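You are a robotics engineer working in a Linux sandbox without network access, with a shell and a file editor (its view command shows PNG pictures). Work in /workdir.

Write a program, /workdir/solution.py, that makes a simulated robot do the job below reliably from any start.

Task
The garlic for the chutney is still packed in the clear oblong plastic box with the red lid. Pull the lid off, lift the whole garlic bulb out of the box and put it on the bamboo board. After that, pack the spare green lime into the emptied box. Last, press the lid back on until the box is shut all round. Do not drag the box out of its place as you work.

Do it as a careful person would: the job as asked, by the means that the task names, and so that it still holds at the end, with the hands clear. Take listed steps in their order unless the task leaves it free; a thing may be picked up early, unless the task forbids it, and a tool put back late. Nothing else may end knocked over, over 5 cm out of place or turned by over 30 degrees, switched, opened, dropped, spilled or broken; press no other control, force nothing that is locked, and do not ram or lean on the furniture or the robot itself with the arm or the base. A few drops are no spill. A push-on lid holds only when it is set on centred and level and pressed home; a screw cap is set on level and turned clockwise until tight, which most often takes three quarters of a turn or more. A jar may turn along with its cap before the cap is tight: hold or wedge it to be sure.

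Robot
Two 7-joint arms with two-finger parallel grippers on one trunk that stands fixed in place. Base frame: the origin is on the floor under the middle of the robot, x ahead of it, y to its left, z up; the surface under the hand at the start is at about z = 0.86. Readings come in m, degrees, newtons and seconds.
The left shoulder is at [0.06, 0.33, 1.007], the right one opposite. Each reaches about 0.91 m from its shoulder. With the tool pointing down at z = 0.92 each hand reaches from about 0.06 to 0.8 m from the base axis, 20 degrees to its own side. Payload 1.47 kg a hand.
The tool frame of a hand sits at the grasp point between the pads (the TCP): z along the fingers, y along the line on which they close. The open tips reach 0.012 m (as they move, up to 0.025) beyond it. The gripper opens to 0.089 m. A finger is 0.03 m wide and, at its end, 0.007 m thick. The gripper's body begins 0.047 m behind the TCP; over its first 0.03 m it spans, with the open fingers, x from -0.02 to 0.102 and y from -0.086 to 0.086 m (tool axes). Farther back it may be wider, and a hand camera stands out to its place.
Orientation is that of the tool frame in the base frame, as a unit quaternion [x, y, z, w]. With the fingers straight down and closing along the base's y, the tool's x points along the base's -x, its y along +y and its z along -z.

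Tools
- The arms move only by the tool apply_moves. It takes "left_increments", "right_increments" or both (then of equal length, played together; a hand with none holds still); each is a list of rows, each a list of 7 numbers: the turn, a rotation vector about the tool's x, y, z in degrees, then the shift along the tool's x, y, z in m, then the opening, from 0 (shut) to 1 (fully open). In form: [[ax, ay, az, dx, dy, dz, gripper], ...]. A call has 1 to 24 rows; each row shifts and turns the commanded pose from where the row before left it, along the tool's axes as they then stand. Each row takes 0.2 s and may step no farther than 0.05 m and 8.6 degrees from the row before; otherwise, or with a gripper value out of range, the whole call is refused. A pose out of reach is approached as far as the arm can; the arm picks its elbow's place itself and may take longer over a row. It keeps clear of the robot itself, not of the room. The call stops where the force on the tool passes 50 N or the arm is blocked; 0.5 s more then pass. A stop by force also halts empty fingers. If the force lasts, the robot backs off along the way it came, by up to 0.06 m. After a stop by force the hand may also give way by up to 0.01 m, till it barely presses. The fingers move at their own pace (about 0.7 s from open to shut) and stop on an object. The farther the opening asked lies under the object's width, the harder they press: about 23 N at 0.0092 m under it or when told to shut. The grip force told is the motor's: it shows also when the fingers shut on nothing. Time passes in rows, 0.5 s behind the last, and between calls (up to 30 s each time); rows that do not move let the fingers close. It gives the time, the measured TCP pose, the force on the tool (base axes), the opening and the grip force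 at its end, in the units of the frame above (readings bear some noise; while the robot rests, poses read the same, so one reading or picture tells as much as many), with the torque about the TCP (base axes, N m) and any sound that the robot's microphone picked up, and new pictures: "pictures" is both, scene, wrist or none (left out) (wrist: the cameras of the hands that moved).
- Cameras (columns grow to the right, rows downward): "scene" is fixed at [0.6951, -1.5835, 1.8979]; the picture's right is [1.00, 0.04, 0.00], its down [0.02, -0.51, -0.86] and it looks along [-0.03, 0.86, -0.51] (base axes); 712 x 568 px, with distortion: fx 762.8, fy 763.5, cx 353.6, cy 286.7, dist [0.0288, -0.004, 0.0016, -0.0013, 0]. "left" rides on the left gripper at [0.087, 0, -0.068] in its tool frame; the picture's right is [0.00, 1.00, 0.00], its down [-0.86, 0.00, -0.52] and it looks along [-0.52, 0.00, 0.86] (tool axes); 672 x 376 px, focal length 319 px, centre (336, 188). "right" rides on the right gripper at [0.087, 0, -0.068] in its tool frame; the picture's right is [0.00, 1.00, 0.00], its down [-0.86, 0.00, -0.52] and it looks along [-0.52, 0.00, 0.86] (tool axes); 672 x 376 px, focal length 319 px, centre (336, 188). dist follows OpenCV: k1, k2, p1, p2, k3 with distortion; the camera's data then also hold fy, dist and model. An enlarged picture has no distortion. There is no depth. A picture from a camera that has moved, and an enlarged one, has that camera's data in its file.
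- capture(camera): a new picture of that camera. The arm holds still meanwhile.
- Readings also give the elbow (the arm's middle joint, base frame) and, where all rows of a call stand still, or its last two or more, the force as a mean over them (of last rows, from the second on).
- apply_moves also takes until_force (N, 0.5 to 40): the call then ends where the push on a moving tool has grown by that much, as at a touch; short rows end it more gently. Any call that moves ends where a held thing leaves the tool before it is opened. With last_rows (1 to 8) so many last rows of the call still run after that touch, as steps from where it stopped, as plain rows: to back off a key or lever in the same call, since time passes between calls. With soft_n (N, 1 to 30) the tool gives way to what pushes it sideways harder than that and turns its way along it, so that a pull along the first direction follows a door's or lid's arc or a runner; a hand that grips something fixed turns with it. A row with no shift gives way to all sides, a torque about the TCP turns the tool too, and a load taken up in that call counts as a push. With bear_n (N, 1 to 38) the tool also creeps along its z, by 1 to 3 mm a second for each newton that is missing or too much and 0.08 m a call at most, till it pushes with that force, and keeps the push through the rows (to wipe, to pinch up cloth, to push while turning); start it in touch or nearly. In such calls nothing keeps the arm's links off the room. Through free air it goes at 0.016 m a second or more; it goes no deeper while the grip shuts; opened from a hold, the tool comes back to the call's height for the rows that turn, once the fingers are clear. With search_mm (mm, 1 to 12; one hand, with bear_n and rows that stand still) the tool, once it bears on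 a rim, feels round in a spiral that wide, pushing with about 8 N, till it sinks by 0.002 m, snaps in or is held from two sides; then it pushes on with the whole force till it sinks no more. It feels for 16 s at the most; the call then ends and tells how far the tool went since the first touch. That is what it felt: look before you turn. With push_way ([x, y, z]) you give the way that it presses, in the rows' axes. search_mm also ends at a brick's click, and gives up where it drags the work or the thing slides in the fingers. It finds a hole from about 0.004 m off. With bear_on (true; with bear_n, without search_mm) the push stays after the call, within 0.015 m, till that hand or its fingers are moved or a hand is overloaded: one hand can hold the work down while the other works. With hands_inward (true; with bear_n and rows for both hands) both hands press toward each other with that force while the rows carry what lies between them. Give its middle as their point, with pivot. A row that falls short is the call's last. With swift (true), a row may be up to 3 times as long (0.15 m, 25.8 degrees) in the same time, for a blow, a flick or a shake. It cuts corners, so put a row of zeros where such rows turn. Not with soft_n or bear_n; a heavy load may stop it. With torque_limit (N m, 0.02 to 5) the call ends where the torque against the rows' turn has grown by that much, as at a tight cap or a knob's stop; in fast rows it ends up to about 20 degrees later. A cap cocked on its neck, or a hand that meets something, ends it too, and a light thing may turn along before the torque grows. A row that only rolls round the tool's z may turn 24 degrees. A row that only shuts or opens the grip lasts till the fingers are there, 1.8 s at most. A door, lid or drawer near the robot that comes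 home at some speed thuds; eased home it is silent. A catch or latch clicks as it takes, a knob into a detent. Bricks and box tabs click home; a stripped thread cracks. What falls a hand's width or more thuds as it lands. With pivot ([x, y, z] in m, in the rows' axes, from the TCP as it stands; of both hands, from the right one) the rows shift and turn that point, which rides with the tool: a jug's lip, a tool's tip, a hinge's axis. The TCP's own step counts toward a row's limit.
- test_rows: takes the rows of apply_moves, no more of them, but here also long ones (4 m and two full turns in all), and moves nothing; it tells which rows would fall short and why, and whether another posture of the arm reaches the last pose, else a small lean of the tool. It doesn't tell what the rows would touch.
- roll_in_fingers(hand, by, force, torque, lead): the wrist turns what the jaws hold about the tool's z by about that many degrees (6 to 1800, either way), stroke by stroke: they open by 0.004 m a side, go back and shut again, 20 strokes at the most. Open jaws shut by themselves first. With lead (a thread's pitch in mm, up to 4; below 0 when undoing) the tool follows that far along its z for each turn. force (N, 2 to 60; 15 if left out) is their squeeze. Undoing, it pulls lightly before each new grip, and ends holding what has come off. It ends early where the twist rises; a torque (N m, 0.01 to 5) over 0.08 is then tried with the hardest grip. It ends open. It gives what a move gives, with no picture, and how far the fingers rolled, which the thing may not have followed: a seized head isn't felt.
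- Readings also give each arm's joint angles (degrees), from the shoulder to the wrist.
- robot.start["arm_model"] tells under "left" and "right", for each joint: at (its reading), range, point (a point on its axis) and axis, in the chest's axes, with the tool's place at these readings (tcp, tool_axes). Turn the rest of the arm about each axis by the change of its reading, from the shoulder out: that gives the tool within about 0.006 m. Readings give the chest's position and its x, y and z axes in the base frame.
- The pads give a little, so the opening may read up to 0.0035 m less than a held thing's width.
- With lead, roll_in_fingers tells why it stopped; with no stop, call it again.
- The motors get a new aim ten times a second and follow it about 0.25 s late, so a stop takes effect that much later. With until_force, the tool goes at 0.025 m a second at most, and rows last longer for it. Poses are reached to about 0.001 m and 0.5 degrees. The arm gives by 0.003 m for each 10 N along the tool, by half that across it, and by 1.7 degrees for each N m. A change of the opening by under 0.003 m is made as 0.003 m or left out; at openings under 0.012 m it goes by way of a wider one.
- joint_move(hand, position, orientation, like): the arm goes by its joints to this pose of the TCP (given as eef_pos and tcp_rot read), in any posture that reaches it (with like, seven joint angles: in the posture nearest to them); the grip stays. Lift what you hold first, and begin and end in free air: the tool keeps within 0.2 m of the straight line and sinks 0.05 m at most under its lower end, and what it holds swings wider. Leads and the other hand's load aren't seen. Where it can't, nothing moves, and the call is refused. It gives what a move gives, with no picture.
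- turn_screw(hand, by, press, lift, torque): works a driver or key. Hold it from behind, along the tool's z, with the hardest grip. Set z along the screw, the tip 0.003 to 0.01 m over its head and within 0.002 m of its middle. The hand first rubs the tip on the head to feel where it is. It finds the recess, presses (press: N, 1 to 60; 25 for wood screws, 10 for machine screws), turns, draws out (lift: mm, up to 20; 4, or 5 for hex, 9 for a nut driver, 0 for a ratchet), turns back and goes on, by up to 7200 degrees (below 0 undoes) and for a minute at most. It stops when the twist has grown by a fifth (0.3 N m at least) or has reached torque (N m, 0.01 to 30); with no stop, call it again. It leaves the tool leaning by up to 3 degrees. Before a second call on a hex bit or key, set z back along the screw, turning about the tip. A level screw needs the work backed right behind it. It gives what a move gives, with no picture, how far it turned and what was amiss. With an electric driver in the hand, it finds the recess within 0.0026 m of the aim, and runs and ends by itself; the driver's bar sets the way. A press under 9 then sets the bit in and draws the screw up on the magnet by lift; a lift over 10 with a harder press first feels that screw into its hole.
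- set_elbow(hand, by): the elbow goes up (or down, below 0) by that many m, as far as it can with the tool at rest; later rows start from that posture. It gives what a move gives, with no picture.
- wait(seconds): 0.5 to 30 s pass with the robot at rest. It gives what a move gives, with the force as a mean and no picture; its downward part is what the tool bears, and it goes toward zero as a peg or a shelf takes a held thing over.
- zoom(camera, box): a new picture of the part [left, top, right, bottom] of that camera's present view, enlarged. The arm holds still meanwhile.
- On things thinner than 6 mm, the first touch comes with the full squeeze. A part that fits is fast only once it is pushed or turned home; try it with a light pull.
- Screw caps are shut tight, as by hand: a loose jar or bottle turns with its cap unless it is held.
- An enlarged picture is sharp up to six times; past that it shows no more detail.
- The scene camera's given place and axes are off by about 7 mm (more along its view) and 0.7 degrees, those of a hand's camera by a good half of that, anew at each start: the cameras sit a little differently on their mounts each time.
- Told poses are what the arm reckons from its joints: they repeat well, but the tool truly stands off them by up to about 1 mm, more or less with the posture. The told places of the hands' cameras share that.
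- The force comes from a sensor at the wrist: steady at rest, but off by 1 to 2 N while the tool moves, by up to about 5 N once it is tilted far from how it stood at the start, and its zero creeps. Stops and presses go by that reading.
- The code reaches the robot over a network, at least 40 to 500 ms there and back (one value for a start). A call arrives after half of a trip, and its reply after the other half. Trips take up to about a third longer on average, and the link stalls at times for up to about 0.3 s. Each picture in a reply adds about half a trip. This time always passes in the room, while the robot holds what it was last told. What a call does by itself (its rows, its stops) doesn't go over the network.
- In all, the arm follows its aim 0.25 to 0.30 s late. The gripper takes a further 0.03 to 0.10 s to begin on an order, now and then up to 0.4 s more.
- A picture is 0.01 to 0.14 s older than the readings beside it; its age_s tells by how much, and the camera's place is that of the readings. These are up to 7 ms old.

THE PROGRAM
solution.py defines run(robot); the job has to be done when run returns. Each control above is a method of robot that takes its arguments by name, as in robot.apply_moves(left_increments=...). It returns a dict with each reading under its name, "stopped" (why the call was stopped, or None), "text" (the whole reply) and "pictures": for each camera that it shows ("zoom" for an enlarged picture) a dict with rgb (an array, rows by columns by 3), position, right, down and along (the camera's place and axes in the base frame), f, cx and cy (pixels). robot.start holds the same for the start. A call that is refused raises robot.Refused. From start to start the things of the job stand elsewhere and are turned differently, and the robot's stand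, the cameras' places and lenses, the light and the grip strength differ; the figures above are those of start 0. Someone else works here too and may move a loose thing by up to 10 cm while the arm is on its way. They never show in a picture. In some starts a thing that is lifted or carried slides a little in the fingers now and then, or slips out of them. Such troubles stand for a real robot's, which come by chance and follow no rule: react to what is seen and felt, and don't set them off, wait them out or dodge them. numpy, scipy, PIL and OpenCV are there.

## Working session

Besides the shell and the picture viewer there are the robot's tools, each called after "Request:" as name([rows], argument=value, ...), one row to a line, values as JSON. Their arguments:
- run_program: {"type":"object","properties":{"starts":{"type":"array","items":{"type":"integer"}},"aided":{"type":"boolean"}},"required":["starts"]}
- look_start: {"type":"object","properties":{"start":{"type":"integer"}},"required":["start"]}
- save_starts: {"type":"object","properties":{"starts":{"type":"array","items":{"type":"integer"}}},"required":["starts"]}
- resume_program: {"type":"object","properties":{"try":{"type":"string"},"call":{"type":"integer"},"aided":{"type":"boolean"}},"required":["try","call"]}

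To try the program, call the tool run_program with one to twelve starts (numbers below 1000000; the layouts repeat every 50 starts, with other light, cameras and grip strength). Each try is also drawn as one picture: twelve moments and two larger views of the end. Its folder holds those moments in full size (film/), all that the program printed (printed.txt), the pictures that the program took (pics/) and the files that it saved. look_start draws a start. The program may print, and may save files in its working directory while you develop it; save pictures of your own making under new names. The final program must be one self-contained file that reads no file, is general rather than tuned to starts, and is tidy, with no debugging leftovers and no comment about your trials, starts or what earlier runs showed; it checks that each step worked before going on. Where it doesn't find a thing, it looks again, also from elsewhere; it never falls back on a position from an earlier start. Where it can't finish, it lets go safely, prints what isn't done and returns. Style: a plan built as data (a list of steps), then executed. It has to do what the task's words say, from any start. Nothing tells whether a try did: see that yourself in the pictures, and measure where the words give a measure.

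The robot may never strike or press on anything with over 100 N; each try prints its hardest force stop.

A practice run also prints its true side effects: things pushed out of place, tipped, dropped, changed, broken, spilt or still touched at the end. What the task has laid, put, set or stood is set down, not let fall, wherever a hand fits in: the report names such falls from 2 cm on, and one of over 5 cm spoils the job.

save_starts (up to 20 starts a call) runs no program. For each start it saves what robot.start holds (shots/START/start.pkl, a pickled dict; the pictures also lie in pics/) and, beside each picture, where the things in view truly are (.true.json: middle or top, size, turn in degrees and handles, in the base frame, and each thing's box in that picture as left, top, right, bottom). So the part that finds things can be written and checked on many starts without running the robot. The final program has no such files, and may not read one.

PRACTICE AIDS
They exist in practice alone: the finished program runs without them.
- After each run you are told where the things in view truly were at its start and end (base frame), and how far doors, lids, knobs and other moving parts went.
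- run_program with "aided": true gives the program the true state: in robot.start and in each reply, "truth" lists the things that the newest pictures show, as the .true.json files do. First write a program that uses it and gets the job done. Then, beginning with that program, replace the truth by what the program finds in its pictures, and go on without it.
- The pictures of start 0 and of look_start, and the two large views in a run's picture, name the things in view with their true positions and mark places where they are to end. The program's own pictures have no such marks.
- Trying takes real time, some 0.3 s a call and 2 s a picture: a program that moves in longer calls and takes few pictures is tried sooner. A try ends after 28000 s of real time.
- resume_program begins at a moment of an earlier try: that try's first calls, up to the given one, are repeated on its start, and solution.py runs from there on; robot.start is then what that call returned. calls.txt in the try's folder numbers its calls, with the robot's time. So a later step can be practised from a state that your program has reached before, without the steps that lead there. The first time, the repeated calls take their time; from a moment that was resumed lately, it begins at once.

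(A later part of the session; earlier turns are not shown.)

```bash
cd /workdir && cat mk.sh && wc -l src/*.py && cat src/a_see.py
```

```text
#!/bin/bash
cd /workdir; cat src/a_see.py src/b_arm.py src/c_job.py "$@" > solution.py; python -c "import ast;ast.parse(open('solution.py').read())"; python -m pyflakes solution.py 2>/dev/null; wc -l solution.py
  345 src/a_see.py
  150 src/b_arm.py
  469 src/c_job.py
   62 src/dev.py
   18 src/x1.py
 1044 total
"""Open the food box, swap the garlic in it for the lime, and shut it again.

The left hand steadies the box and moves the food; the right hand handles the lid. Each hand
measures with its own camera just before it acts. Lengths are in m, angles in degrees and forces
in N; poses are 4 x 4 matrices in the base frame.
"""
from collections import namedtuple

import cv2
import numpy as np
from scipy import ndimage
from scipy.spatial.transform import Rotation

COUNTER = 0.86                  # height of the counter
BOARD_THICKNESS = 0.018
BOX_FLOOR = 0.004
LID_HALF = (0.0847, 0.0487)     # half the lid's length and width
LID_SHUT = 0.0595               # the lid's middle over the counter, on the box
LID_LYING = 0.018               # and when it lies on the counter
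RIM_HALF = (0.0805, 0.0445)     # half the length and width of the box's rim
RIM_HEIGHT = 0.058
FULL_OPENING = 0.089


class Setback(Exception):
    """Something did not go as meant; the step may be tried again."""


# ---------------------------------------------------------------- geometry

def shift(x=0.0, y=0.0, z=0.0):
    pose = np.eye(4)
    pose[:3, 3] = x, y, z
    return pose


def turn(x=0.0, y=0.0, z=0.0):
    pose = np.eye(4)
    pose[:3, :3] = Rotation.from_rotvec([x, y, z], degrees=True).as_matrix()
    return pose


def lean(heading, tilt):
    """Fingers down, the camera on the side of the heading, the fingers tilted toward it."""
    return turn(z=heading) @ turn(y=-tilt) @ turn(x=180)


def nudge(six):
    """The pose for a shift (three numbers) and a turn (three more)."""
    return shift(*six[:3]) @ turn(*six[3:])


def between(first, second):
    """The second pose as seen from the first."""
    return np.linalg.inv(first) @ second


def carry(pose, points):
    return np.asarray(points) @ pose[:3, :3].T + pose[:3, 3]


def place_of(pose):
    return pose[:3, 3].copy()


def turn_of(pose):
    return Rotation.from_matrix(pose[:3, :3]).as_rotvec(degrees=True)


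def heading_of(pose):
    return np.degrees(np.arctan2(pose[1, 0], pose[0, 0]))


def tilt_of(pose):
    return np.degrees(np.arccos(min(1.0, abs(pose[2, 2]))))


def gap(first, second):
    """How far apart two poses are: the distance and the angle."""
    step = between(first, second)
    return np.linalg.norm(place_of(step)), np.linalg.norm(turn_of(step))


def ring(half_length, half_width, radius, height=0.0):
    """The corner points of a level rounded rectangle, counterclockwise."""
    angle = np.linspace(0, np.pi / 2, 10)
    arc = np.stack([half_length - radius * (1 - np.cos(angle)),
                    half_width - radius * (1 - np.sin(angle)), np.full(10, height)], axis=1)
    return np.concatenate([arc, arc[::-1] * [-1, 1, 1], arc * [-1, -1, 1], arc[::-1] * [1, -1, 1]])


def outside(points, hull_of):
    """How far 2D points lie outside the convex hull of others (below 0: inside)."""
    corners = hull_of[cv2.convexHull(hull_of.astype(np.float32), returnPoints=False)[:, 0]]
    sides = np.roll(corners, -1, axis=0) - corners
    normals = sides[:, ::-1] * [1, -1] / np.linalg.norm(sides, axis=1, keepdims=True)
    return (points @ normals.T - (normals * corners).sum(axis=1)).max(axis=-1)


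def best_fit(misses, spread, scales=(20, 10, 5, 2.5, 1.2, 0.7, 0.7)):
    """Robust least squares for numbers that are expected to lie within `spread` of zero."""
    spread = np.asarray(spread, float)
    unit, x = np.eye(len(spread)), np.zeros(len(spread))
    for scale in np.repeat(scales, 2):
        miss = misses(x * spread)
        slope = np.stack([misses((x + 1e-3 * e) * spread) - miss for e in unit], axis=1) / 1e-3
        weighted = slope.T * 0.3 / (1 + (miss / scale) ** 2)
        x -= np.linalg.solve(weighted @ slope + unit, weighted @ miss + x)
    return x * spread


# ---------------------------------------------------------------- seeing

class View:
    """A picture with its camera's pose; `mount` corrects the pose that was told."""

    def __init__(self, picture, mount=np.eye(4)):
        self.rgb = cv2.GaussianBlur(np.asarray(picture["rgb"], np.float32), (0, 0), 0.8) + 1
        told = np.eye(4)
        told[:3] = np.transpose([picture[key] for key in ("right", "down", "along", "position")])
        self.pose = told @ mount
        self.focal = np.array([picture["f"], picture.get("fy", picture["f"])])
        self.centre = np.array([picture["cx"], picture["cy"]]) - 0.5

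    def pixels(self, points, mount=np.eye(4)):
        seen = carry(np.linalg.inv(self.pose @ mount), points)
        return self.centre + self.focal * seen[..., :2] / np.maximum(seen[..., 2:], 0.01)

    def rays(self, pixels):
        flat = (np.asarray(pixels, float) - self.centre) / self.focal
        rays = np.column_stack([flat, np.ones(len(flat))]) @ self.pose[:3, :3].T
        return rays / np.linalg.norm(rays, axis=1, keepdims=True)

    def hits(self, rays, height):
        """Where the rays meet the level plane at this height."""
        eye = place_of(self.pose)
        return eye + rays * (height - eye[2]) / np.minimum(rays[..., 2:], -0.05)

    def colours(self, points):
        """The picture's colour at each of a 2D array of points; black where out of view."""
        pixels = self.pixels(points).astype(np.float32)
        return cv2.remap(self.rgb, pixels, None, cv2.INTER_LINEAR, borderValue=(1, 1, 1))

    def from_above(self, frame, reach, cell):
        """The xy plane of a frame as a square map: its cells' places and colours."""
        steps = np.arange(-round(reach / cell), round(reach / cell) + 1) * cell
        x, y = np.meshgrid(steps, steps)
        places = carry(frame, np.stack([x, y, 0 * x], axis=-1))
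        return places, self.colours(places)

    def grey(self):
        """The colour in which this camera shows the grey counter."""
        sample = self.rgb[::4, ::4].reshape(-1, 3)
        plain = (sample.min(axis=1) > 0.75 * sample.max(axis=1)) & (sample.max(axis=1) > 60)
        return np.median(sample[plain] if plain.any() else sample, axis=0)


def is_red(rgb):
    r, g, b = cv2.split(rgb)
    return (r - 2 * g + b > 0.18 * r + 20) & (g - b < 0.2 * (r - b))


def is_green(view):
    r, g, b = cv2.split(view.rgb / view.grey())
    return (g > 0.93 * r) & (b < 0.66 * g) & (g > 0.2)


def is_cream(view):
    r, g, b = cv2.split(view.rgb / view.grey())
    cream = (b < 0.95 * r) & (b > 0.62 * r) & (g > 0.8 * r) & (g < 1.01 * r) & (r > 0.7)
    return ndimage.binary_propagation(ndimage.binary_erosion(cream & (r > 1.15)), mask=cream)


def is_bamboo(rgb):
    r, g, b = cv2.split(rgb)
    return (b < 0.7 * r) & (g - b > 0.38 * (r - b)) & (g - b < 0.8 * (r - b)) & (r > 60)


def is_bare(rgb, grey):
    """Where a map shows nothing but the counter: no colour, no deep shade and no edges."""
    tint = np.log(rgb / grey)
    shade = cv2.GaussianBlur(tint.mean(axis=2), (0, 0), 0.7)
    edges = cv2.morphologyEx(shade, cv2.MORPH_GRADIENT, disc(1))
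    return (np.ptp(tint, axis=2) < 0.2) & (abs(shade) < 0.6) & (edges < 0.17)


def disc(radius):
    return cv2.getStructuringElement(cv2.MORPH_ELLIPSE, (2 * radius + 1, 2 * radius + 1))


def patches(mask, trim=1):
    """The outlines of a mask's patches, without specks and threads."""
    mask = cv2.morphologyEx(mask.astype(np.uint8), cv2.MORPH_OPEN, disc(trim))
    outlines = cv2.findContours(mask, cv2.RETR_EXTERNAL, cv2.CHAIN_APPROX_NONE)[0]
    return [outline[:, 0] for outline in outlines if len(outline) > 20]


def in_work_area(place):
    return 0.12 < place[0] < 0.9 and abs(place[1]) < 0.62


Ball = namedtuple("Ball", "name colour radius middle")     # middle: its height over its floor
GARLIC = Ball("garlic", is_cream, 0.026, 0.020)
LIME = Ball("lime", is_green, 0.025, 0.024)


def spot_ball(view, ball, floor_at):
    """The middle of the round thing of this colour and size, or None."""
    best, least = None, 0.35
    for outline in patches(ball.colour(view), trim=2):
        rays = view.rays(outline)
        middle = rays.mean(axis=0)
        across = np.linalg.svd(middle[None])[2][1:]
        shape = (rays @ across.T / (rays @ middle)[:, None] * np.linalg.norm(middle) * 1000)
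        hull = cv2.convexHull(shape.astype(np.float32))
        moments, circle = cv2.moments(hull), cv2.minEnclosingCircle(hull)[1]
        area = moments["m00"]
        if area < 0.55 * np.pi * circle ** 2 or area < 1:
            continue
        ray = middle / np.linalg.norm(middle) + [moments["m10"], moments["m01"]] @ across / area / 1000
        place = view.hits(ray, COUNTER + ball.middle)
        place = view.hits(ray, floor_at(place) + ball.middle)
        radius = np.sqrt(area / np.pi) / 1000 * np.linalg.norm(place - place_of(view.pose))
        hollow = 1 - cv2.contourArea(shape.astype(np.float32)) / area
        doubt = abs(np.log(radius / ball.radius)) + hollow / 2
        if doubt < least and in_work_area(place):
            best, least = place, doubt
    return best


Spotted = namedtuple("Spotted", "pose outline area")


def spot_lid(view, height):
    """The largest red thing that may be the lid, with its rough pose at this height, or None."""
    found = []
    for outline in patches(is_red(view.rgb)):
        flat = view.hits(view.rays(outline), height)[:, :2].astype(np.float32)
        middle, sides, angle = cv2.minAreaRect(flat)
        area = cv2.contourArea(flat)
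        if area > 1.6 * LID_HALF[0] * LID_HALF[1] and max(sides) < 0.3 and in_work_area(middle):
            angle = (angle + 90 * (sides[1] > sides[0]) + 90) % 180 - 90
            found.append(Spotted(shift(*middle, height) @ turn(z=angle), outline, area))
    return max(found, key=lambda spotted: spotted.area, default=None)


def lid_edge(view, height):
    """Points on the lid's edge in a picture, to a fraction of a pixel."""
    spotted = spot_lid(view, height)
    if spotted is None:
        raise Setback("the lid is not in view")
    r, g, b = cv2.split(view.rgb)
    red, window = r - 2 * g + b, disc(3)
    most, least = cv2.dilate(red, window), cv2.erode(red, window)
    level = red - (most + least) / 2
    usable = cv2.polylines(np.zeros(r.shape, np.uint8), [spotted.outline], True, 1, 5) > 0
    usable &= (least < 0.35 * most) & (cv2.erode(r, window) > 0.4 * view.grey()[0])
    usable[:3] = usable[-3:] = usable[:, :3] = usable[:, -3:] = False
    points = []
    for axis, step in ((1, [1, 0]), (0, [0, 1])):
        beyond = np.roll(level, -1, axis)
        y, x = np.nonzero((level * beyond < 0) & usable)
        share = level[y, x] / (level - beyond)[y, x]
        points.append(np.column_stack([x, y]) + np.outer(share, step))
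    points = np.concatenate(points)
    if len(points) < 100:
        raise Setback("too little of the lid is in view")
    points = points[np.argsort(np.arctan2(*(points - spotted.outline.mean(axis=0)).T))]
    return points[::len(points) // 250 + 1]


LID_BODY = np.concatenate([ring(*LID_HALF, 0.03, -0.0092), ring(*LID_HALF, 0.03, 0.0053),
                           ring(LID_HALF[0] - 0.0027, LID_HALF[1] - 0.0027, 0.0273, 0.0071)])
LID_TAB = np.array([[0.085, y, z] for y in (-0.026, 0.026) for z in (-0.018, 0.008)])
LidFit = namedtuple("LidFit", "pose mount")


def fit_lid(views, guess, spread, mount_spread=(0,) * 6):
    """Fits the lid's pose, and the camera's mount if asked, to its edge in all of the views."""
    def misses(x):
        body, mount = carry(guess @ nudge(x[:6]), LID_BODY), nudge(x[6:])
        return [outside(edge, view.pixels(body, mount)) for view, edge in zip(views, edges)]

    def off_the_tabs(view, edge, x):
        pose, mount = guess @ nudge(x[:6]), nudge(x[6:])
        tabs = [view.pixels(carry(pose, LID_TAB * [side, 1, 1]), mount) for side in (1, -1)]
        return edge[np.min([outside(edge, tab) for tab in tabs], axis=0) > 3]

    edges = [lid_edge(view, guess[2, 3]) for view in views]
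    x = best_fit(lambda x: np.concatenate(misses(x)), [*spread, *mount_spread])
    edges = [off_the_tabs(view, edge, x) for view, edge in zip(views, edges)]
    x = best_fit(lambda x: np.concatenate(misses(x)), [*spread, *mount_spread])
    global DBG, EDG; DBG = [round(float(np.median(abs(miss))), 2) for miss in misses(x)]; EDG=edges
    if not all(len(miss) > 30 and np.median(abs(miss)) < 1.2 for miss in misses(x)):
        raise Setback("the lid's outline does not fit; it may have moved")
    return LidFit(guess @ nudge(x[:6]), nudge(x[6:]))


def rim_points():
    """Evenly spaced points round the box's rim, and the way outward at each."""
    corners = ring(*RIM_HALF, 0.025, RIM_HEIGHT)
    corners = np.vstack([corners, corners[:1]])
    length = np.r_[0, np.cumsum(np.linalg.norm(np.diff(corners, axis=0), axis=1))]
    along = np.linspace(0, length[-1], 160, endpoint=False)
    points = np.column_stack([np.interp(along, length, column) for column in corners.T])
    outward = np.cross(np.roll(points, -1, axis=0) - np.roll(points, 1, axis=0), [0, 0, 1])
    return points, outward / np.linalg.norm(outward, axis=1, keepdims=True)


def fit_box(view, guess):
    """The open box's pose, from its rim: a pale band against the counter. None if not seen."""
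    points, outward = rim_points()

    def paleness(poses, inner, outer):
        """For each pose and rim point, how clearly it is brighter inside the edge than outside."""
        inside, beyond = (view.colours(np.einsum("nij,kj->nki", poses[:, :3, :3], points + d * outward)
                                       + poses[:, None, :3, 3])[..., 2] for d in (-inner, outer))
        return np.tanh(np.log(inside / beyond) / 0.1) * (np.minimum(inside, beyond) > 0.45 * grey)

    def search(around, reach, cell, angles, score):
        steps = np.arange(-round(reach / cell), round(reach / cell) + 1) * cell
        offsets = np.array([shift(x, y) for x in steps for y in steps])
        best, most = around, -np.inf
        for angle in angles:
            poses = around @ offsets @ turn(z=angle)
            scores = score(poses).mean(axis=1)
            if scores.max() > most:
                best, most = poses[scores.argmax()], scores.max()
        return best, most

    def band(poses):
        return paleness(poses, 0.002, 0.003) + 0.5 * paleness(poses, 0.002, -0.009)

    def edge(poses):
        return paleness(poses, 0.001, 0.001)

    grey = view.grey()[2]
    for reach, angles in ((0.012, range(-6, 7, 3)), (0.12, range(-42, 43, 3))):
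        box, _ = search(guess, reach, 0.003, angles, band)
        box, clearness = search(box, 0.003, 0.001, np.arange(-2, 2.1, 1), band)
        box, sharpness = search(box, 0.0015, 0.00025, np.arange(-1, 1.1, 0.25), edge)
        global DBG; DBG = round(float(clearness), 2), round(float(sharpness), 2)
        if clearness > 0.6:
            return box
    return None
```

```bash
cd /workdir && cat src/b_arm.py
```

```text
# ---------------------------------------------------------------- moving

CRUISE = COUNTER + 0.13         # height of an empty hand on its way
CARRY = COUNTER + 0.11          # and of one that carries something
LENS = shift(0.087, 0, -0.068) @ turn(y=-31) @ turn(z=90)      # the camera in the tool's frame
REST_POSTURE = np.array([5, 0, 0, 90, 0, 90, 5])               # left arm, elbow up
HOLD_POSTURE = np.array([55, 15, 10, 140, -105, 70, 155])      # left arm, hand nearly level


class Arm:
    """One arm, moved by poses. It keeps track of its aim, its load and what it has heard."""

    def __init__(self, robot, name):
        self.robot, self.name = robot, name
        self.side = 1 if name == "left" else -1
        self.shoulder = np.array([0.06, 0.33 * self.side, 1.007])
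        self.reply = robot.start
        self.aim = self.pose()
        self.grip = 1.0
        self.mount = np.eye(4)
        self.taken_at = None        # the pose at which the load was taken; None when empty
        self.heard = ""

    def pose(self):
        pose = shift(*self.reply[f"{self.name}_eef_pos"])
        pose[:3, :3] = Rotation.from_quat(self.reply[f"{self.name}_tcp_rot"]).as_matrix()
        return pose

    def width(self):
        return self.reply[f"{self.name}_width"]

    def reaches(self, pose):
        """Whether the wrist joint comes within the arm's length of the shoulder."""
        x, y, z = carry(np.linalg.inv(pose @ shift(z=-0.247)), self.shoulder)
        return np.hypot(np.hypot(x, y) - 0.076, z) < 0.635

    def call(self, control, **arguments):
        try:
            self.reply = control(**arguments)
        except self.robot.Refused as refusal:
            raise Setback(f"the {self.name} arm refused: {refusal}") from None
        self.heard += " ".join(line for line in self.reply["text"].splitlines() if "heard" in line)

    def rows(self, poses, pace):
        rows, last = [], self.aim
        for pose in poses:
            distance, angle = gap(last, pose)
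            count = int(np.ceil(max(distance / pace, angle / 8) - 1e-3))
            step = between(last, pose)
            spin, slide = turn_of(step) / max(count, 1), place_of(step) / max(count, 1)
            for _ in range(count):
                rows.append([*spin.tolist(), *slide.tolist(), self.grip])
                slide = slide @ turn(*spin)[:3, :3]
            last = pose if count else last
        return rows

    def move(self, *poses, grip=None, pace=0.04, rest=0, touch=None):
        """Goes straight through the poses. With `touch`, tells whether that force ended it."""
        self.grip = self.grip if grip is None else float(grip)
        rows = self.rows(poses, pace) + [[0.0] * 6 + [self.grip]] * rest
        options = {"until_force": touch} if touch else {}
        for first in range(0, len(rows), 24):
            self.call(self.robot.apply_moves,
                      **{f"{self.name}_increments": rows[first:first + 24]}, **options)
            stopped, short = self.reply["stopped"], "out of reach" in self.reply["text"]
            if stopped or short:
                self.aim = self.pose()
            if stopped and "left the tool" in stopped:
                self.taken_at = None
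                raise Setback(f"the load slipped out of the {self.name} hand")
            if stopped and touch and "force" in stopped:
                return True
            if stopped or (short and gap(self.aim, poses[-1])[0] > 0.01):
                raise Setback(f"the {self.name} hand did not get there: {stopped or 'out of reach'}")
        self.aim = poses[-1] if poses and rows and not short else self.aim
        return False

    def feel(self, pose, force=2.5, pace=0.003):
        """Goes slowly toward the pose and tells whether something was touched on the way."""
        return self.move(pose, pace=pace, touch=force)

    def travel(self, pose, grip=None, rest=0):
        """Goes up to a clear height, across, and down to the pose."""
        loaded = self.taken_at is not None
        height = CARRY if loaded else CRUISE
        way = [shift(z=max(0, height - end[2, 3])) @ end for end in (self.aim, pose)]
        if abs(heading_of(self.aim) - heading_of(pose)) > 150:
            way.insert(1, shift(*(place_of(way[0]) + place_of(way[1])) / 2) @ lean(0, 15))
        self.move(*way, pose, grip=grip, pace=0.025 if loaded else 0.04, rest=rest)

    def swing(self, pose, posture):
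        """Goes by the joints, to arrive in the posture nearest to the one given."""
        self.call(self.robot.joint_move, hand=self.name, position=place_of(pose).tolist(),
                  orientation=Rotation.from_matrix(pose[:3, :3]).as_quat().tolist(),
                  like=[float(angle) for angle in posture])
        self.aim = self.pose()
        if gap(self.aim, pose)[0] > 0.01:
            raise Setback(f"the {self.name} arm did not get there")

    def park(self):
        """Goes to rest high up on its own side."""
        home = shift(0.42, 0.29 * self.side, COUNTER + 0.27) @ lean(0, 10)
        if gap(self.aim, home)[0] > 0.02:
            self.move(shift(z=max(0, CRUISE + 0.05 - self.aim[2, 3])) @ self.aim)
            self.swing(home, REST_POSTURE * [self.side, 1, self.side, 1, self.side, 1, self.side])

    def view(self):
        return View(self.robot.capture(camera=self.name)["pictures"][self.name], self.mount)

    def look_at(self, place, heading=0, distance=0.28, tilt=None):
        """A view of the place with the fingers open, leaning as far as the reach calls for."""
        if tilt is None:
            tilt = np.clip((place[0] - 0.3) * 100, 0, 45) if abs(heading) < 45 else 5
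        for more in (0, 10, 20, 30):
            pose = lean(heading, tilt + more)
            pose = shift(*(place - carry(pose @ LENS, [0, -0.12 * distance, distance]))) @ pose
            if self.reaches(pose):
                self.travel(pose, grip=1, rest=2)
                return self.view()
        raise Setback(f"the {self.name} hand can't look there")

    def grasp(self, narrowest, widest):
        """Shuts the fingers and makes sure that something of the right width is between them."""
        self.move(grip=0, rest=3)
        if not narrowest < self.width() < widest:
            raise Setback(f"the {self.name} hand shut to {self.width():.3f} m")

    def release(self, back=0.1):
        """Opens the fingers a little, and draws them back."""
        self.taken_at = None
        self.move(grip=min(1, (1.25 * self.width() + 0.007) / FULL_OPENING), rest=3)
        self.move(self.aim @ shift(z=-back), pace=0.02, rest=2)

    def set_down(self, pose, early=0.02):
        """Lowers the load till it rests, which it should with the hand at this pose, and lets go."""
        self.travel(shift(z=max(0.015, CARRY - pose[2, 3])) @ pose)
        if not self.feel(shift(z=-0.02) @ pose, pace=0.004) or self.aim[2, 3] > pose[2, 3] + early:
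            raise Setback("the load did not come to rest at the height expected")
        self.release()

    def let_go(self):
        """Puts any load back where it came from, and takes the hand out of the way."""
        if self.taken_at is not None:
            self.set_down(self.taken_at, early=0.04)
        elif self.aim[2, 3] < CRUISE - 0.005:
            self.move(self.aim @ shift(z=-0.006 * (self.width() < 0.005)))
            self.release(back=0.06)
        self.park()
```

```bash
cd /workdir && cat src/c_job.py
```

```text
# ---------------------------------------------------------------- the job

SEAT = shift(z=LID_SHUT)        # the shut lid in the box's frame, which lies on the counter
PINCH = (0.0415, 0.0285)          # the tool beside and over the lid's middle, pinching its raised rim
LID_OUTLINE = ring(*LID_HALF, 0.03)
HAND = np.array([[x, y * side, z] for side in (1, -1) for x, y, z in (
    (-0.015, 0.040, 0.016), (0.015, 0.040, 0.016), (-0.015, 0.050, 0.016), (0.015, 0.050, 0.016),
    (-0.016, 0.042, -0.01), (0.016, 0.042, -0.01), (-0.016, 0.062, -0.01), (0.016, 0.062, -0.01),
    (-0.02, 0.075, -0.03), (0.02, 0.075, -0.03), (-0.02, 0.086, -0.047), (0.102, 0.086, -0.047),
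    (-0.02, 0.0, -0.047), (0.102, 0.0, -0.047), (-0.057, 0.03, -0.089))])
LOOKOUTS = ((0, 0), (-0.03, 0.27), (0.2, 0.03), (0, -0.22), (0.17, 0.27), (0.2, -0.22), (-0.12, 0.1))


class Job:
    """The steps of the job, their checks, and what has been seen so far."""

    def __init__(self, robot):
        self.robot = robot
        self.left, self.right = Arm(robot, "left"), Arm(robot, "right")
        self.box = self.lid = None      # poses
        self.board = None               # outline
        self.seen = {}                  # the last known place of each thing
        self.holding_box = False
        self.bumps = 0                  # grasps that met something; the next one comes another way
        self.shut_height = None

    # -- finding things

    def arm_for(self, place):
        """The arm for work at this place, with the other one out of its way."""
        arm = self.left if place[1] > self.seen["box"][1] - 0.12 else self.right
        return self.alone(arm)

    def alone(self, arm):
        (self.right if arm is self.left else self.left).park()
        return arm

    def search(self, name, spot):
        """Looks for a thing, first where it was last seen and then from one lookout after another."""
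        last = self.seen.get(name, self.seen["box"])
        lookouts = [self.seen["box"] * [1, 1, 0] + [x, y, COUNTER] for x, y in LOOKOUTS]
        for place in sorted(lookouts, key=lambda place: np.linalg.norm(place - last)):
            try:
                found = spot(self.arm_for(place).look_at(place, distance=0.34))
            except Setback as setback:
                print(f"Looking for the {name}: {setback}")
                continue
            if found is not None:
                return found
        raise Setback(f"the {name} was not found")

    def floor_at(self, place):
        if self.box is not None and self.inside_box(place):
            return COUNTER + BOX_FLOOR
        if self.board is not None and outside(place[:2], self.board) < 0:
            return COUNTER + BOARD_THICKNESS
        if self.lid is not None and self.lid[2, 3] < COUNTER + 0.025:
            if outside(place[:2], carry(self.lid, LID_OUTLINE)[:, :2]) < 0:
                return self.lid[2, 3] + 0.004
        return COUNTER

    def inside_box(self, place):
        return outside(place[:2], carry(self.box, LID_OUTLINE)[:, :2]) < -0.01

    def spot(self, view, ball):
        place = spot_ball(view, ball, self.floor_at)
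        if place is not None:
            self.seen[ball.name] = place
        return place

    def find_ball(self, ball):
        return self.search(ball.name, lambda view: self.spot(view, ball))

    def sight_lid(self, arm):
        """A view of the whole lid from this arm, and the lid's rough pose."""
        for attempt in range(3):
            place = self.seen["lid"]
            view = self.alone(arm).look_at(place, distance=0.25)
            spotted = spot_lid(view, place[2])
            if spotted is None:
                spotted = self.search("lid", lambda view: spot_lid(view, place[2]))
            self.seen["lid"] = place_of(spotted.pose)
            if np.linalg.norm(self.seen["lid"] - place) < 0.025:
                return view, spotted.pose
        raise Setback("the lid does not stay in view")

    def locate_lid(self):
        """The lid's pose, however it lies, as the right hand sees it from two sides."""
        view, guess = self.sight_lid(self.right)
        views = [view, self.right.look_at(place_of(guess), heading=70, distance=0.22)]
        self.lid = fit_lid(views, guess, [0.02, 0.02, 0.03, 15, 15, 10]).pose
        self.seen["lid"] = place_of(self.lid)
        return self.lid

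    def locate_box(self, view):
        """The open box's pose in this view, or else wherever it is found."""
        box = fit_box(view, self.box)
        if box is None:
            box = self.search("box", lambda view: fit_box(view, self.box))
        moved = gap(box, self.box)[0] > 0.008
        self.box, self.seen["box"] = box, place_of(box)
        return moved

    def board_spot(self, view):
        """The nearest spot on the board that is well away from its edge and from what is on it."""
        top = shift(*self.seen["board"][:2], COUNTER + BOARD_THICKNESS)
        places, colours = view.from_above(top, 0.45, 0.005)
        bamboo = is_bamboo(colours) & (abs(colours).sum(axis=2) > 10)
        outline = max(patches(bamboo), key=cv2.contourArea, default=None)
        if outline is None or cv2.contourArea(outline) * 0.005 ** 2 < 0.02:
            return None
        self.board = places[outline[:, 1], outline[:, 0], :2]
        inward = -outside(places[..., :2], self.board)
        clutter = ndimage.binary_opening(~bamboo & (inward > 0.01))
        room = ndimage.distance_transform_edt(~clutter) * 0.005 if clutter.any() else inward * 0 + 1
        for needed in (0.11, 0.09, 0.07):
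            spots = places[(inward > 0.055) & (room > needed)]
            if len(spots):
                return spots[np.linalg.norm(spots - self.left.shoulder, axis=1).argmin()]
        return None

    def free_spot(self, arm, wish, half_length, half_width):
        """The pose nearest to the wish at which a rectangle of this size lies on bare counter."""
        view = self.alone(arm).look_at(place_of(wish), distance=0.34)
        places, colours = view.from_above(wish, 0.25, 0.005)
        bare = is_bare(colours, view.grey())
        bare &= outside(places[..., :2], carry(self.box, LID_OUTLINE)[:, :2]) > 0.03
        bare |= np.abs(np.linalg.norm(places - self.seen["lid"], axis=2)) < 0
        size = (2 * round(half_width / 0.005) + 1, 2 * round(half_length / 0.005) + 1)
        spots = places[ndimage.minimum_filter(bare, size, mode="constant")]
        global DBG; DBG = colours, bare
        if not len(spots):
            raise Setback("no free spot on the counter was found")
        spot = spots[np.linalg.norm(spots - place_of(wish), axis=1).argmin()]
        return shift(*(spot - place_of(wish))) @ wish

    def survey(self):
        """Finds the box by its lid, and from views all round it how each camera really sits."""
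        views = [View(picture) for picture in self.robot.start["pictures"].values()]
        if "lid" not in self.seen:
            spotted = [spot for view in views if (spot := spot_lid(view, COUNTER + LID_SHUT))]
            whole = 3.7 * LID_HALF[0] * LID_HALF[1]
            best = min(spotted, key=lambda spot: abs(spot.area - whole), default=None)
            self.seen["lid"] = place_of(best.pose) if best else np.array([0.5, 0, COUNTER + LID_SHUT])
            self.seen["box"] = self.seen["lid"]
            for view in views:
                self.spot(view, LIME)
        self.left.park()
        self.right.park()
        for arm in (self.right, self.left):
            arm.mount = np.eye(4)
            view, guess = self.sight_lid(arm)
            views = [view] + [arm.look_at(place_of(guess), heading, 0.2) for heading in (80, -80)]
            lid, arm.mount = fit_lid(views, guess, [0.02, 0.02, 0.002, 0, 0, 5], [0.004] * 3 + [0.4] * 3)
            self.lid, self.box = lid, lid @ np.linalg.inv(SEAT)
            self.seen["lid"], self.seen["box"] = place_of(lid), place_of(self.box)

    def box_is_known(self):
        return self.box is not None and abs(self.box[2, 3] - COUNTER) < 0.006

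    # -- the garlic and the lime

    def grasps(self, arm, ball, place):
        """Tool poses that take the ball at this place, the most promising first."""
        if self.inside_box(place):
            x, y, _ = carry(np.linalg.inv(self.box), place)
            return [self.box @ shift(np.clip(x, -limit, limit), np.clip(y, -0.012, 0.012), 0.029)
                    @ lean(90, 0) for limit in (0.022, 0.012, 0.03)]
        middle = shift(*place[:2], self.floor_at(place) + 0.024)
        if abs(place[1] - self.box[1, 3]) > 0.28:
            # Far to the side a wall may be near: reach out, with the hand's bulk toward the box.
            ways = [(90, 40), (75, 45), (105, 45)]
        else:
            ways = [(heading, tilt) for tilt in (0, 20, 35) for heading in (90, 60, 30, 0, -30, -60)]
        poses = [middle @ lean(heading * arm.side, tilt) @ shift(aside, 0, -0.005 - tilt / 2e4)
                 for aside in (0, 0.007, -0.007) for heading, tilt in ways]
        poses = [pose for pose in poses if arm.reaches(pose) and arm.reaches(pose @ shift(z=-0.1))]
        if not poses:
            raise Setback(f"the {ball.name} is out of reach")
        return sorted(poses, key=lambda pose: -min(self.clearance(pose), 0.008))

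    def clearance(self, pose):
        """How far the open hand stays from the box, the lid and the board on its way to the pose."""
        points = np.concatenate([carry(pose @ shift(z=-back), HAND) for back in (0, 0.015, 0.03)])
        blocks = [(carry(self.box, LID_OUTLINE)[:, :2], COUNTER + 0.068),
                  (carry(self.lid, LID_OUTLINE)[:, :2], self.lid[2, 3] + 0.009)]
        if self.board is not None:
            blocks.append((self.board, COUNTER + BOARD_THICKNESS))
        return min(np.maximum(outside(points[:, :2], outline), 2 * (points[:, 2] - top)).min()
                   for outline, top in blocks)

    def take(self, ball, place):
        """Picks the ball up, following it if it is no longer where it was seen. Gives the arm."""
        for attempt in range(4):
            arm = self.arm_for(place)
            choices = self.grasps(arm, ball, place)
            grasp = choices[self.bumps % len(choices)]
            arm.travel(grasp @ shift(z=-0.1), grip=0.9, rest=2)
            view, before = arm.view(), place
            if self.inside_box(place):
                self.locate_box(view)
            place = self.spot(view, ball)
            if place is None:
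                place = self.find_ball(ball)
            elif np.linalg.norm(place - before) < 0.012:
                break
        else:
            raise Setback(f"the {ball.name} does not stay in one place")
        choices = self.grasps(arm, ball, place)
        grasp = min(choices[self.bumps % len(choices):], key=lambda pose: gap(pose, grasp)[1] // 5)
        arm.move(grasp @ shift(z=-0.065))
        if arm.feel(grasp, force=3.5, pace=0.005) and gap(arm.aim, grasp)[0] > 0.008:
            self.bumps += 1
            raise Setback(f"the fingers met something on their way to the {ball.name}")
        arm.grasp(0.035, 0.068)
        arm.taken_at, self.bumps = arm.aim, 0
        arm.move(arm.aim @ shift(z=(arm.aim[2, 3] - CARRY) / -arm.aim[2, 2]), pace=0.015)
        return arm

    def lay(self, arm, ball, spot):
        """Sets the ball down on this spot, leaning the hand outward no more than the reach needs."""
        outward = np.degrees(np.arctan2(*(spot - arm.shoulder)[1::-1]))
        for tilt in range(0, 50, 5):
            pose = shift(*spot) @ shift(z=0.028) @ lean(outward, tilt)
            if arm.reaches(shift(z=CARRY - pose[2, 3]) @ pose) and arm.reaches(pose @ shift(z=-0.1)):
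                arm.set_down(pose)
                self.seen[ball.name] = place_of(pose)
                return
        raise Setback(f"the spot for the {ball.name} is out of reach")

    def unpack_garlic(self):
        self.seen.setdefault("board", carry(self.box, [0.2, 0, 0]))
        spot = self.seen["board"] = self.search("board", self.board_spot)
        self.lay(self.take(GARLIC, self.find_ball(GARLIC)), GARLIC, spot)

    def garlic_is_on_board(self):
        def on_board(view):
            self.board_spot(view)
            return self.spot(view, GARLIC)
        return outside(self.search("garlic", on_board)[:2], self.board) < -0.025

    def pack_lime(self):
        arm = self.take(LIME, self.find_ball(LIME))
        for attempt in range(3):
            arm.travel(self.box @ shift(y=-0.01, z=0.125) @ lean(90, 0), rest=2)
            box = fit_box(arm.view(), self.box)
            if box is None:
                raise Setback("the box is not where it was")
            moved, self.box = gap(box, self.box)[0], box
            if moved < 0.01:
                break
        arm.set_down(self.box @ shift(z=BOX_FLOOR + 0.028) @ lean(90, 0))
        self.seen["lime"] = place_of(self.box)

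    def lime_is_in_box(self):
        def in_box(view):
            self.locate_box(view)
            return self.spot(view, LIME)
        return self.inside_box(self.search("lime", in_box))

    # -- the lid

    def clear_way(self):
        """Moves the lime aside if it lies where the hand has to go to hold the box."""
        place = self.find_ball(LIME)
        x, y, _ = carry(np.linalg.inv(self.box), place)
        if -0.35 < x < 0.03 and abs(y) < 0.125:
            spot = self.free_spot(self.left, self.box @ shift(-0.04, 0.21), 0.06, 0.05)
            self.lay(self.take(LIME, place), LIME, place_of(spot))

    def hold_box(self):
        """Takes the near end of the box in the left hand, below the lid."""
        arm = self.left
        for attempt in range(3):
            self.holding_box = True
            arm.swing(self.box @ shift(-0.14, 0, 0.14) @ lean(0, 68), HOLD_POSTURE)
            arm.move(self.box @ shift(-0.14, 0, 0.1) @ lean(0, 68), grip=1, rest=2)
            view = arm.view()
            spotted = spot_lid(view, self.lid[2, 3])
            if spotted is None:
                raise Setback("the box is not where it was")
            box = fit_lid([view], self.box @ SEAT, [0.03, 0.03, 0, 0, 0, 10]).pose @ np.linalg.inv(SEAT)
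            moved, self.box = gap(box, self.box)[0], box
            if moved < 0.008:
                break
        way = [self.box @ shift(x, 0, z) @ lean(0, 68) for x, z in ((-0.115, 0.028), (-0.058, 0.0255))]
        if arm.move(*way, pace=0.005, touch=4):
            raise Setback("the left hand met something on its way to the box")
        arm.grasp(0.07, 0.085)

    def release_box(self):
        if self.holding_box:
            arm = self.left
            arm.move(grip=1, rest=3)
            x, _, z = place_of(between(self.box, arm.aim))
            back = shift(*self.box[:3, 0] * min(0, -0.125 - x)) @ arm.aim
            arm.move(back, shift(z=max(0, 0.16 - z)) @ back, pace=0.02)
            self.holding_box = False
            arm.park()

    def pinch_on(self, along):
        """The tool's pose on the lid for pinching its rim, on the long side away from the box."""
        beside = np.linalg.inv(self.lid)[1] @ (self.box @ SEAT)[:, 3]
        return shift(along, PINCH[0] * (1 if beside < -0.01 else -1), PINCH[1]) @ lean(0, 0)

    def take_lid(self, along=0.0):
        """Pinches the lid and lifts it. Gives the lid's pose in the tool's frame."""
        arm, pinch = self.right, self.pinch_on(along)
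        arm.travel(self.lid @ pinch @ shift(z=-0.03), grip=0.4, rest=2)
        lid = fit_lid([arm.view()], self.lid, [0.01, 0.01, 0.0005, 0.2, 0.2, 5]).pose
        if gap(lid, self.lid)[0] > 0.008:
            raise Setback("the lid has moved")
        arm.move(lid @ pinch @ shift(z=-0.008), pace=0.02)
        if not arm.feel(lid @ pinch @ shift(z=0.008), force=2, pace=0.002):
            raise Setback("the lid was not felt")
        arm.move(arm.aim @ shift(z=-0.0008))
        arm.grasp(0.008, 0.017)
        arm.taken_at, self.lid = arm.aim, lid
        held = between(arm.pose(), lid)
        arm.move(shift(z=0.016) @ arm.aim, pace=0.002)
        return self.lid_in_hand(held)

    def lid_in_hand(self, held):
        """Where the lid sits in the tool's frame now."""
        view = self.right.view()
        tool = self.right.pose()
        lid = fit_lid([view], tool @ held, [0.004, 0.002, 0.001, 2, 3, 1]).pose
        if gap(lid, tool @ held)[0] > 0.012:
            raise Setback("the lid did not come along")
        return between(tool, lid)

    def lid_spot(self):
        return self.free_spot(self.right, self.box @ shift(-0.025, -0.15), 0.1, 0.062)

    def lay_lid(self, spot, held):
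        self.right.set_down(spot @ shift(z=LID_LYING) @ np.linalg.inv(held))
        self.lid = spot @ shift(z=LID_LYING)
        self.seen["lid"] = place_of(self.lid)

    def lies_aside(self, lid):
        apart = outside(carry(lid, LID_OUTLINE)[:, :2], carry(self.box, LID_OUTLINE)[:, :2]).min()
        return lid[2, 3] < COUNTER + LID_LYING + 0.006 and tilt_of(lid) < 8 and apart > 0.003

    def open_box(self):
        lid = self.locate_lid()
        if self.lies_aside(lid):
            return
        if abs(lid[2, 3] - self.box[2, 3] - LID_SHUT) > 0.004 or tilt_of(lid) > 2.5:
            spot = self.lid_spot()
            self.lay_lid(spot, self.take_lid())
            return
        self.box = shift(*lid[:2, 3], self.box[2, 3]) @ turn(z=heading_of(lid))
        self.seen["box"], self.shut_height = place_of(self.box), self.shut_height or lid[2, 3]
        spot = self.lid_spot()
        self.clear_way()
        self.alone(self.left)
        self.hold_box()
        self.lay_lid(spot, self.take_lid(along=-0.035))
        self.release_box()

    def lid_is_aside(self):
        return self.lies_aside(self.locate_lid())

    def set_lid_on(self):
        arm = self.right
        if self.is_seated(self.locate_lid()):
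            return
        if not self.lies_aside(self.lid):
            spot = self.lid_spot()
            self.lay_lid(spot, self.take_lid())
            self.locate_lid()
        for attempt in range(3):
            arm.travel(self.box @ SEAT @ shift(z=0.03) @ self.pinch_on(0), grip=0.4, rest=2)
            if not self.locate_box(arm.view()):
                break
            self.alone(arm)
        held = self.take_lid()
        seat = self.box @ SEAT
        arm.travel(seat @ shift(z=0.025) @ np.linalg.inv(held), rest=2)
        self.lower_lid(seat, self.lid_in_hand(held))

    def lower_lid(self, seat, held):
        """Hooks the lid's skirt over the rim on the pinched side, draws it snug, and levels it."""
        arm, side = self.right, np.sign(np.linalg.inv(held)[1, 3])
        hinge = shift(0, side * LID_HALF[1], -0.009)

        def hooked(x, y, z, slant):
            slanted = hinge @ turn(x=-5 * side * slant, y=-slant) @ np.linalg.inv(hinge)
            return seat @ shift(x, side * y, z) @ slanted @ np.linalg.inv(held)

        arm.move(hooked(-0.0017, 0.0027, 0.016, 1), pace=0.01)
        arm.feel(hooked(-0.0017, 0.0027, 0.006, 1), pace=0.002)
        arm.feel(hooked(0.001, -0.0014, 0.006, 1), pace=0.001)
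        arm.feel(hooked(0.001, -0.0014, 0.005, 0.5), pace=0.001)
        arm.feel(hooked(0.001, -0.0012, 0.0035, 0), pace=0.001)
        arm.release()
        self.seen["lid"] = place_of(seat)

    def is_seated(self, lid):
        off = between(self.box @ SEAT, lid)
        return np.linalg.norm(off[:2, 3]) < 0.007 and abs(off[2, 3]) < 0.0035 and tilt_of(off) < 1.6

    def lid_is_seated(self):
        return self.is_seated(self.locate_lid())

    def press_lid(self):
        """Presses on the middle of the lid with the shut fingers, in one firm stroke."""
        arm = self.right
        touch = shift(*self.lid[:2, 3], self.shut_height + PINCH[1]) @ lean(heading_of(self.lid), 0)
        arm.travel(shift(z=0.012) @ touch, grip=0, rest=3)
        arm.move(shift(z=0.004) @ touch)
        arm.move(shift(z=-0.021) @ touch, pace=0.02, rest=3)
        arm.move(shift(z=0.05) @ touch, pace=0.02)

    def box_is_shut(self):
        return self.lid_is_seated() and "snap" in self.right.heard

    def withdraw(self):
        """Lets go of everything, safely, and takes both hands out of the way."""
        for action in (self.right.let_go, self.release_box, self.left.let_go):
            for attempt in range(3):
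                try:
                    action()
                    break
                except Setback as setback:
                    print(f"While letting go: {setback}")


# ---------------------------------------------------------------- the plan

Step = namedtuple("Step", "words action check back")       # back: steps to go back on a failure
PLAN = [
    Step("find the box", Job.survey, Job.box_is_known, 0),
    Step("pull the lid off", Job.open_box, Job.lid_is_aside, 0),
    Step("put the garlic on the board", Job.unpack_garlic, Job.garlic_is_on_board, 0),
    Step("pack the lime into the box", Job.pack_lime, Job.lime_is_in_box, 0),
    Step("set the lid on the box", Job.set_lid_on, Job.lid_is_seated, 0),
    Step("press the lid home", Job.press_lid, Job.box_is_shut, 1),
]
TRIES = 6


def carry_out(job, step):
    """Does one step and tells whether its check then holds."""
    try:
        step.action(job)
        if step.check(job):
            print(f"Done: {step.words}")
            return True
        print(f"Not yet done: {step.words} (the check does not hold)")
    except Setback as setback:
        print(f"Not yet done: {step.words} ({setback})")
        job.withdraw()
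    return False


def run(robot):
    job, index, failures = Job(robot), 0, [0] * len(PLAN)
    while index < len(PLAN) and max(failures) < TRIES:
        if carry_out(job, PLAN[index]):
            index += 1
        else:
            failures[index] += 1
            index -= PLAN[index].back
    job.withdraw()
    for step in PLAN[index:]:
        print(f"NOT DONE: {step.words}")
```

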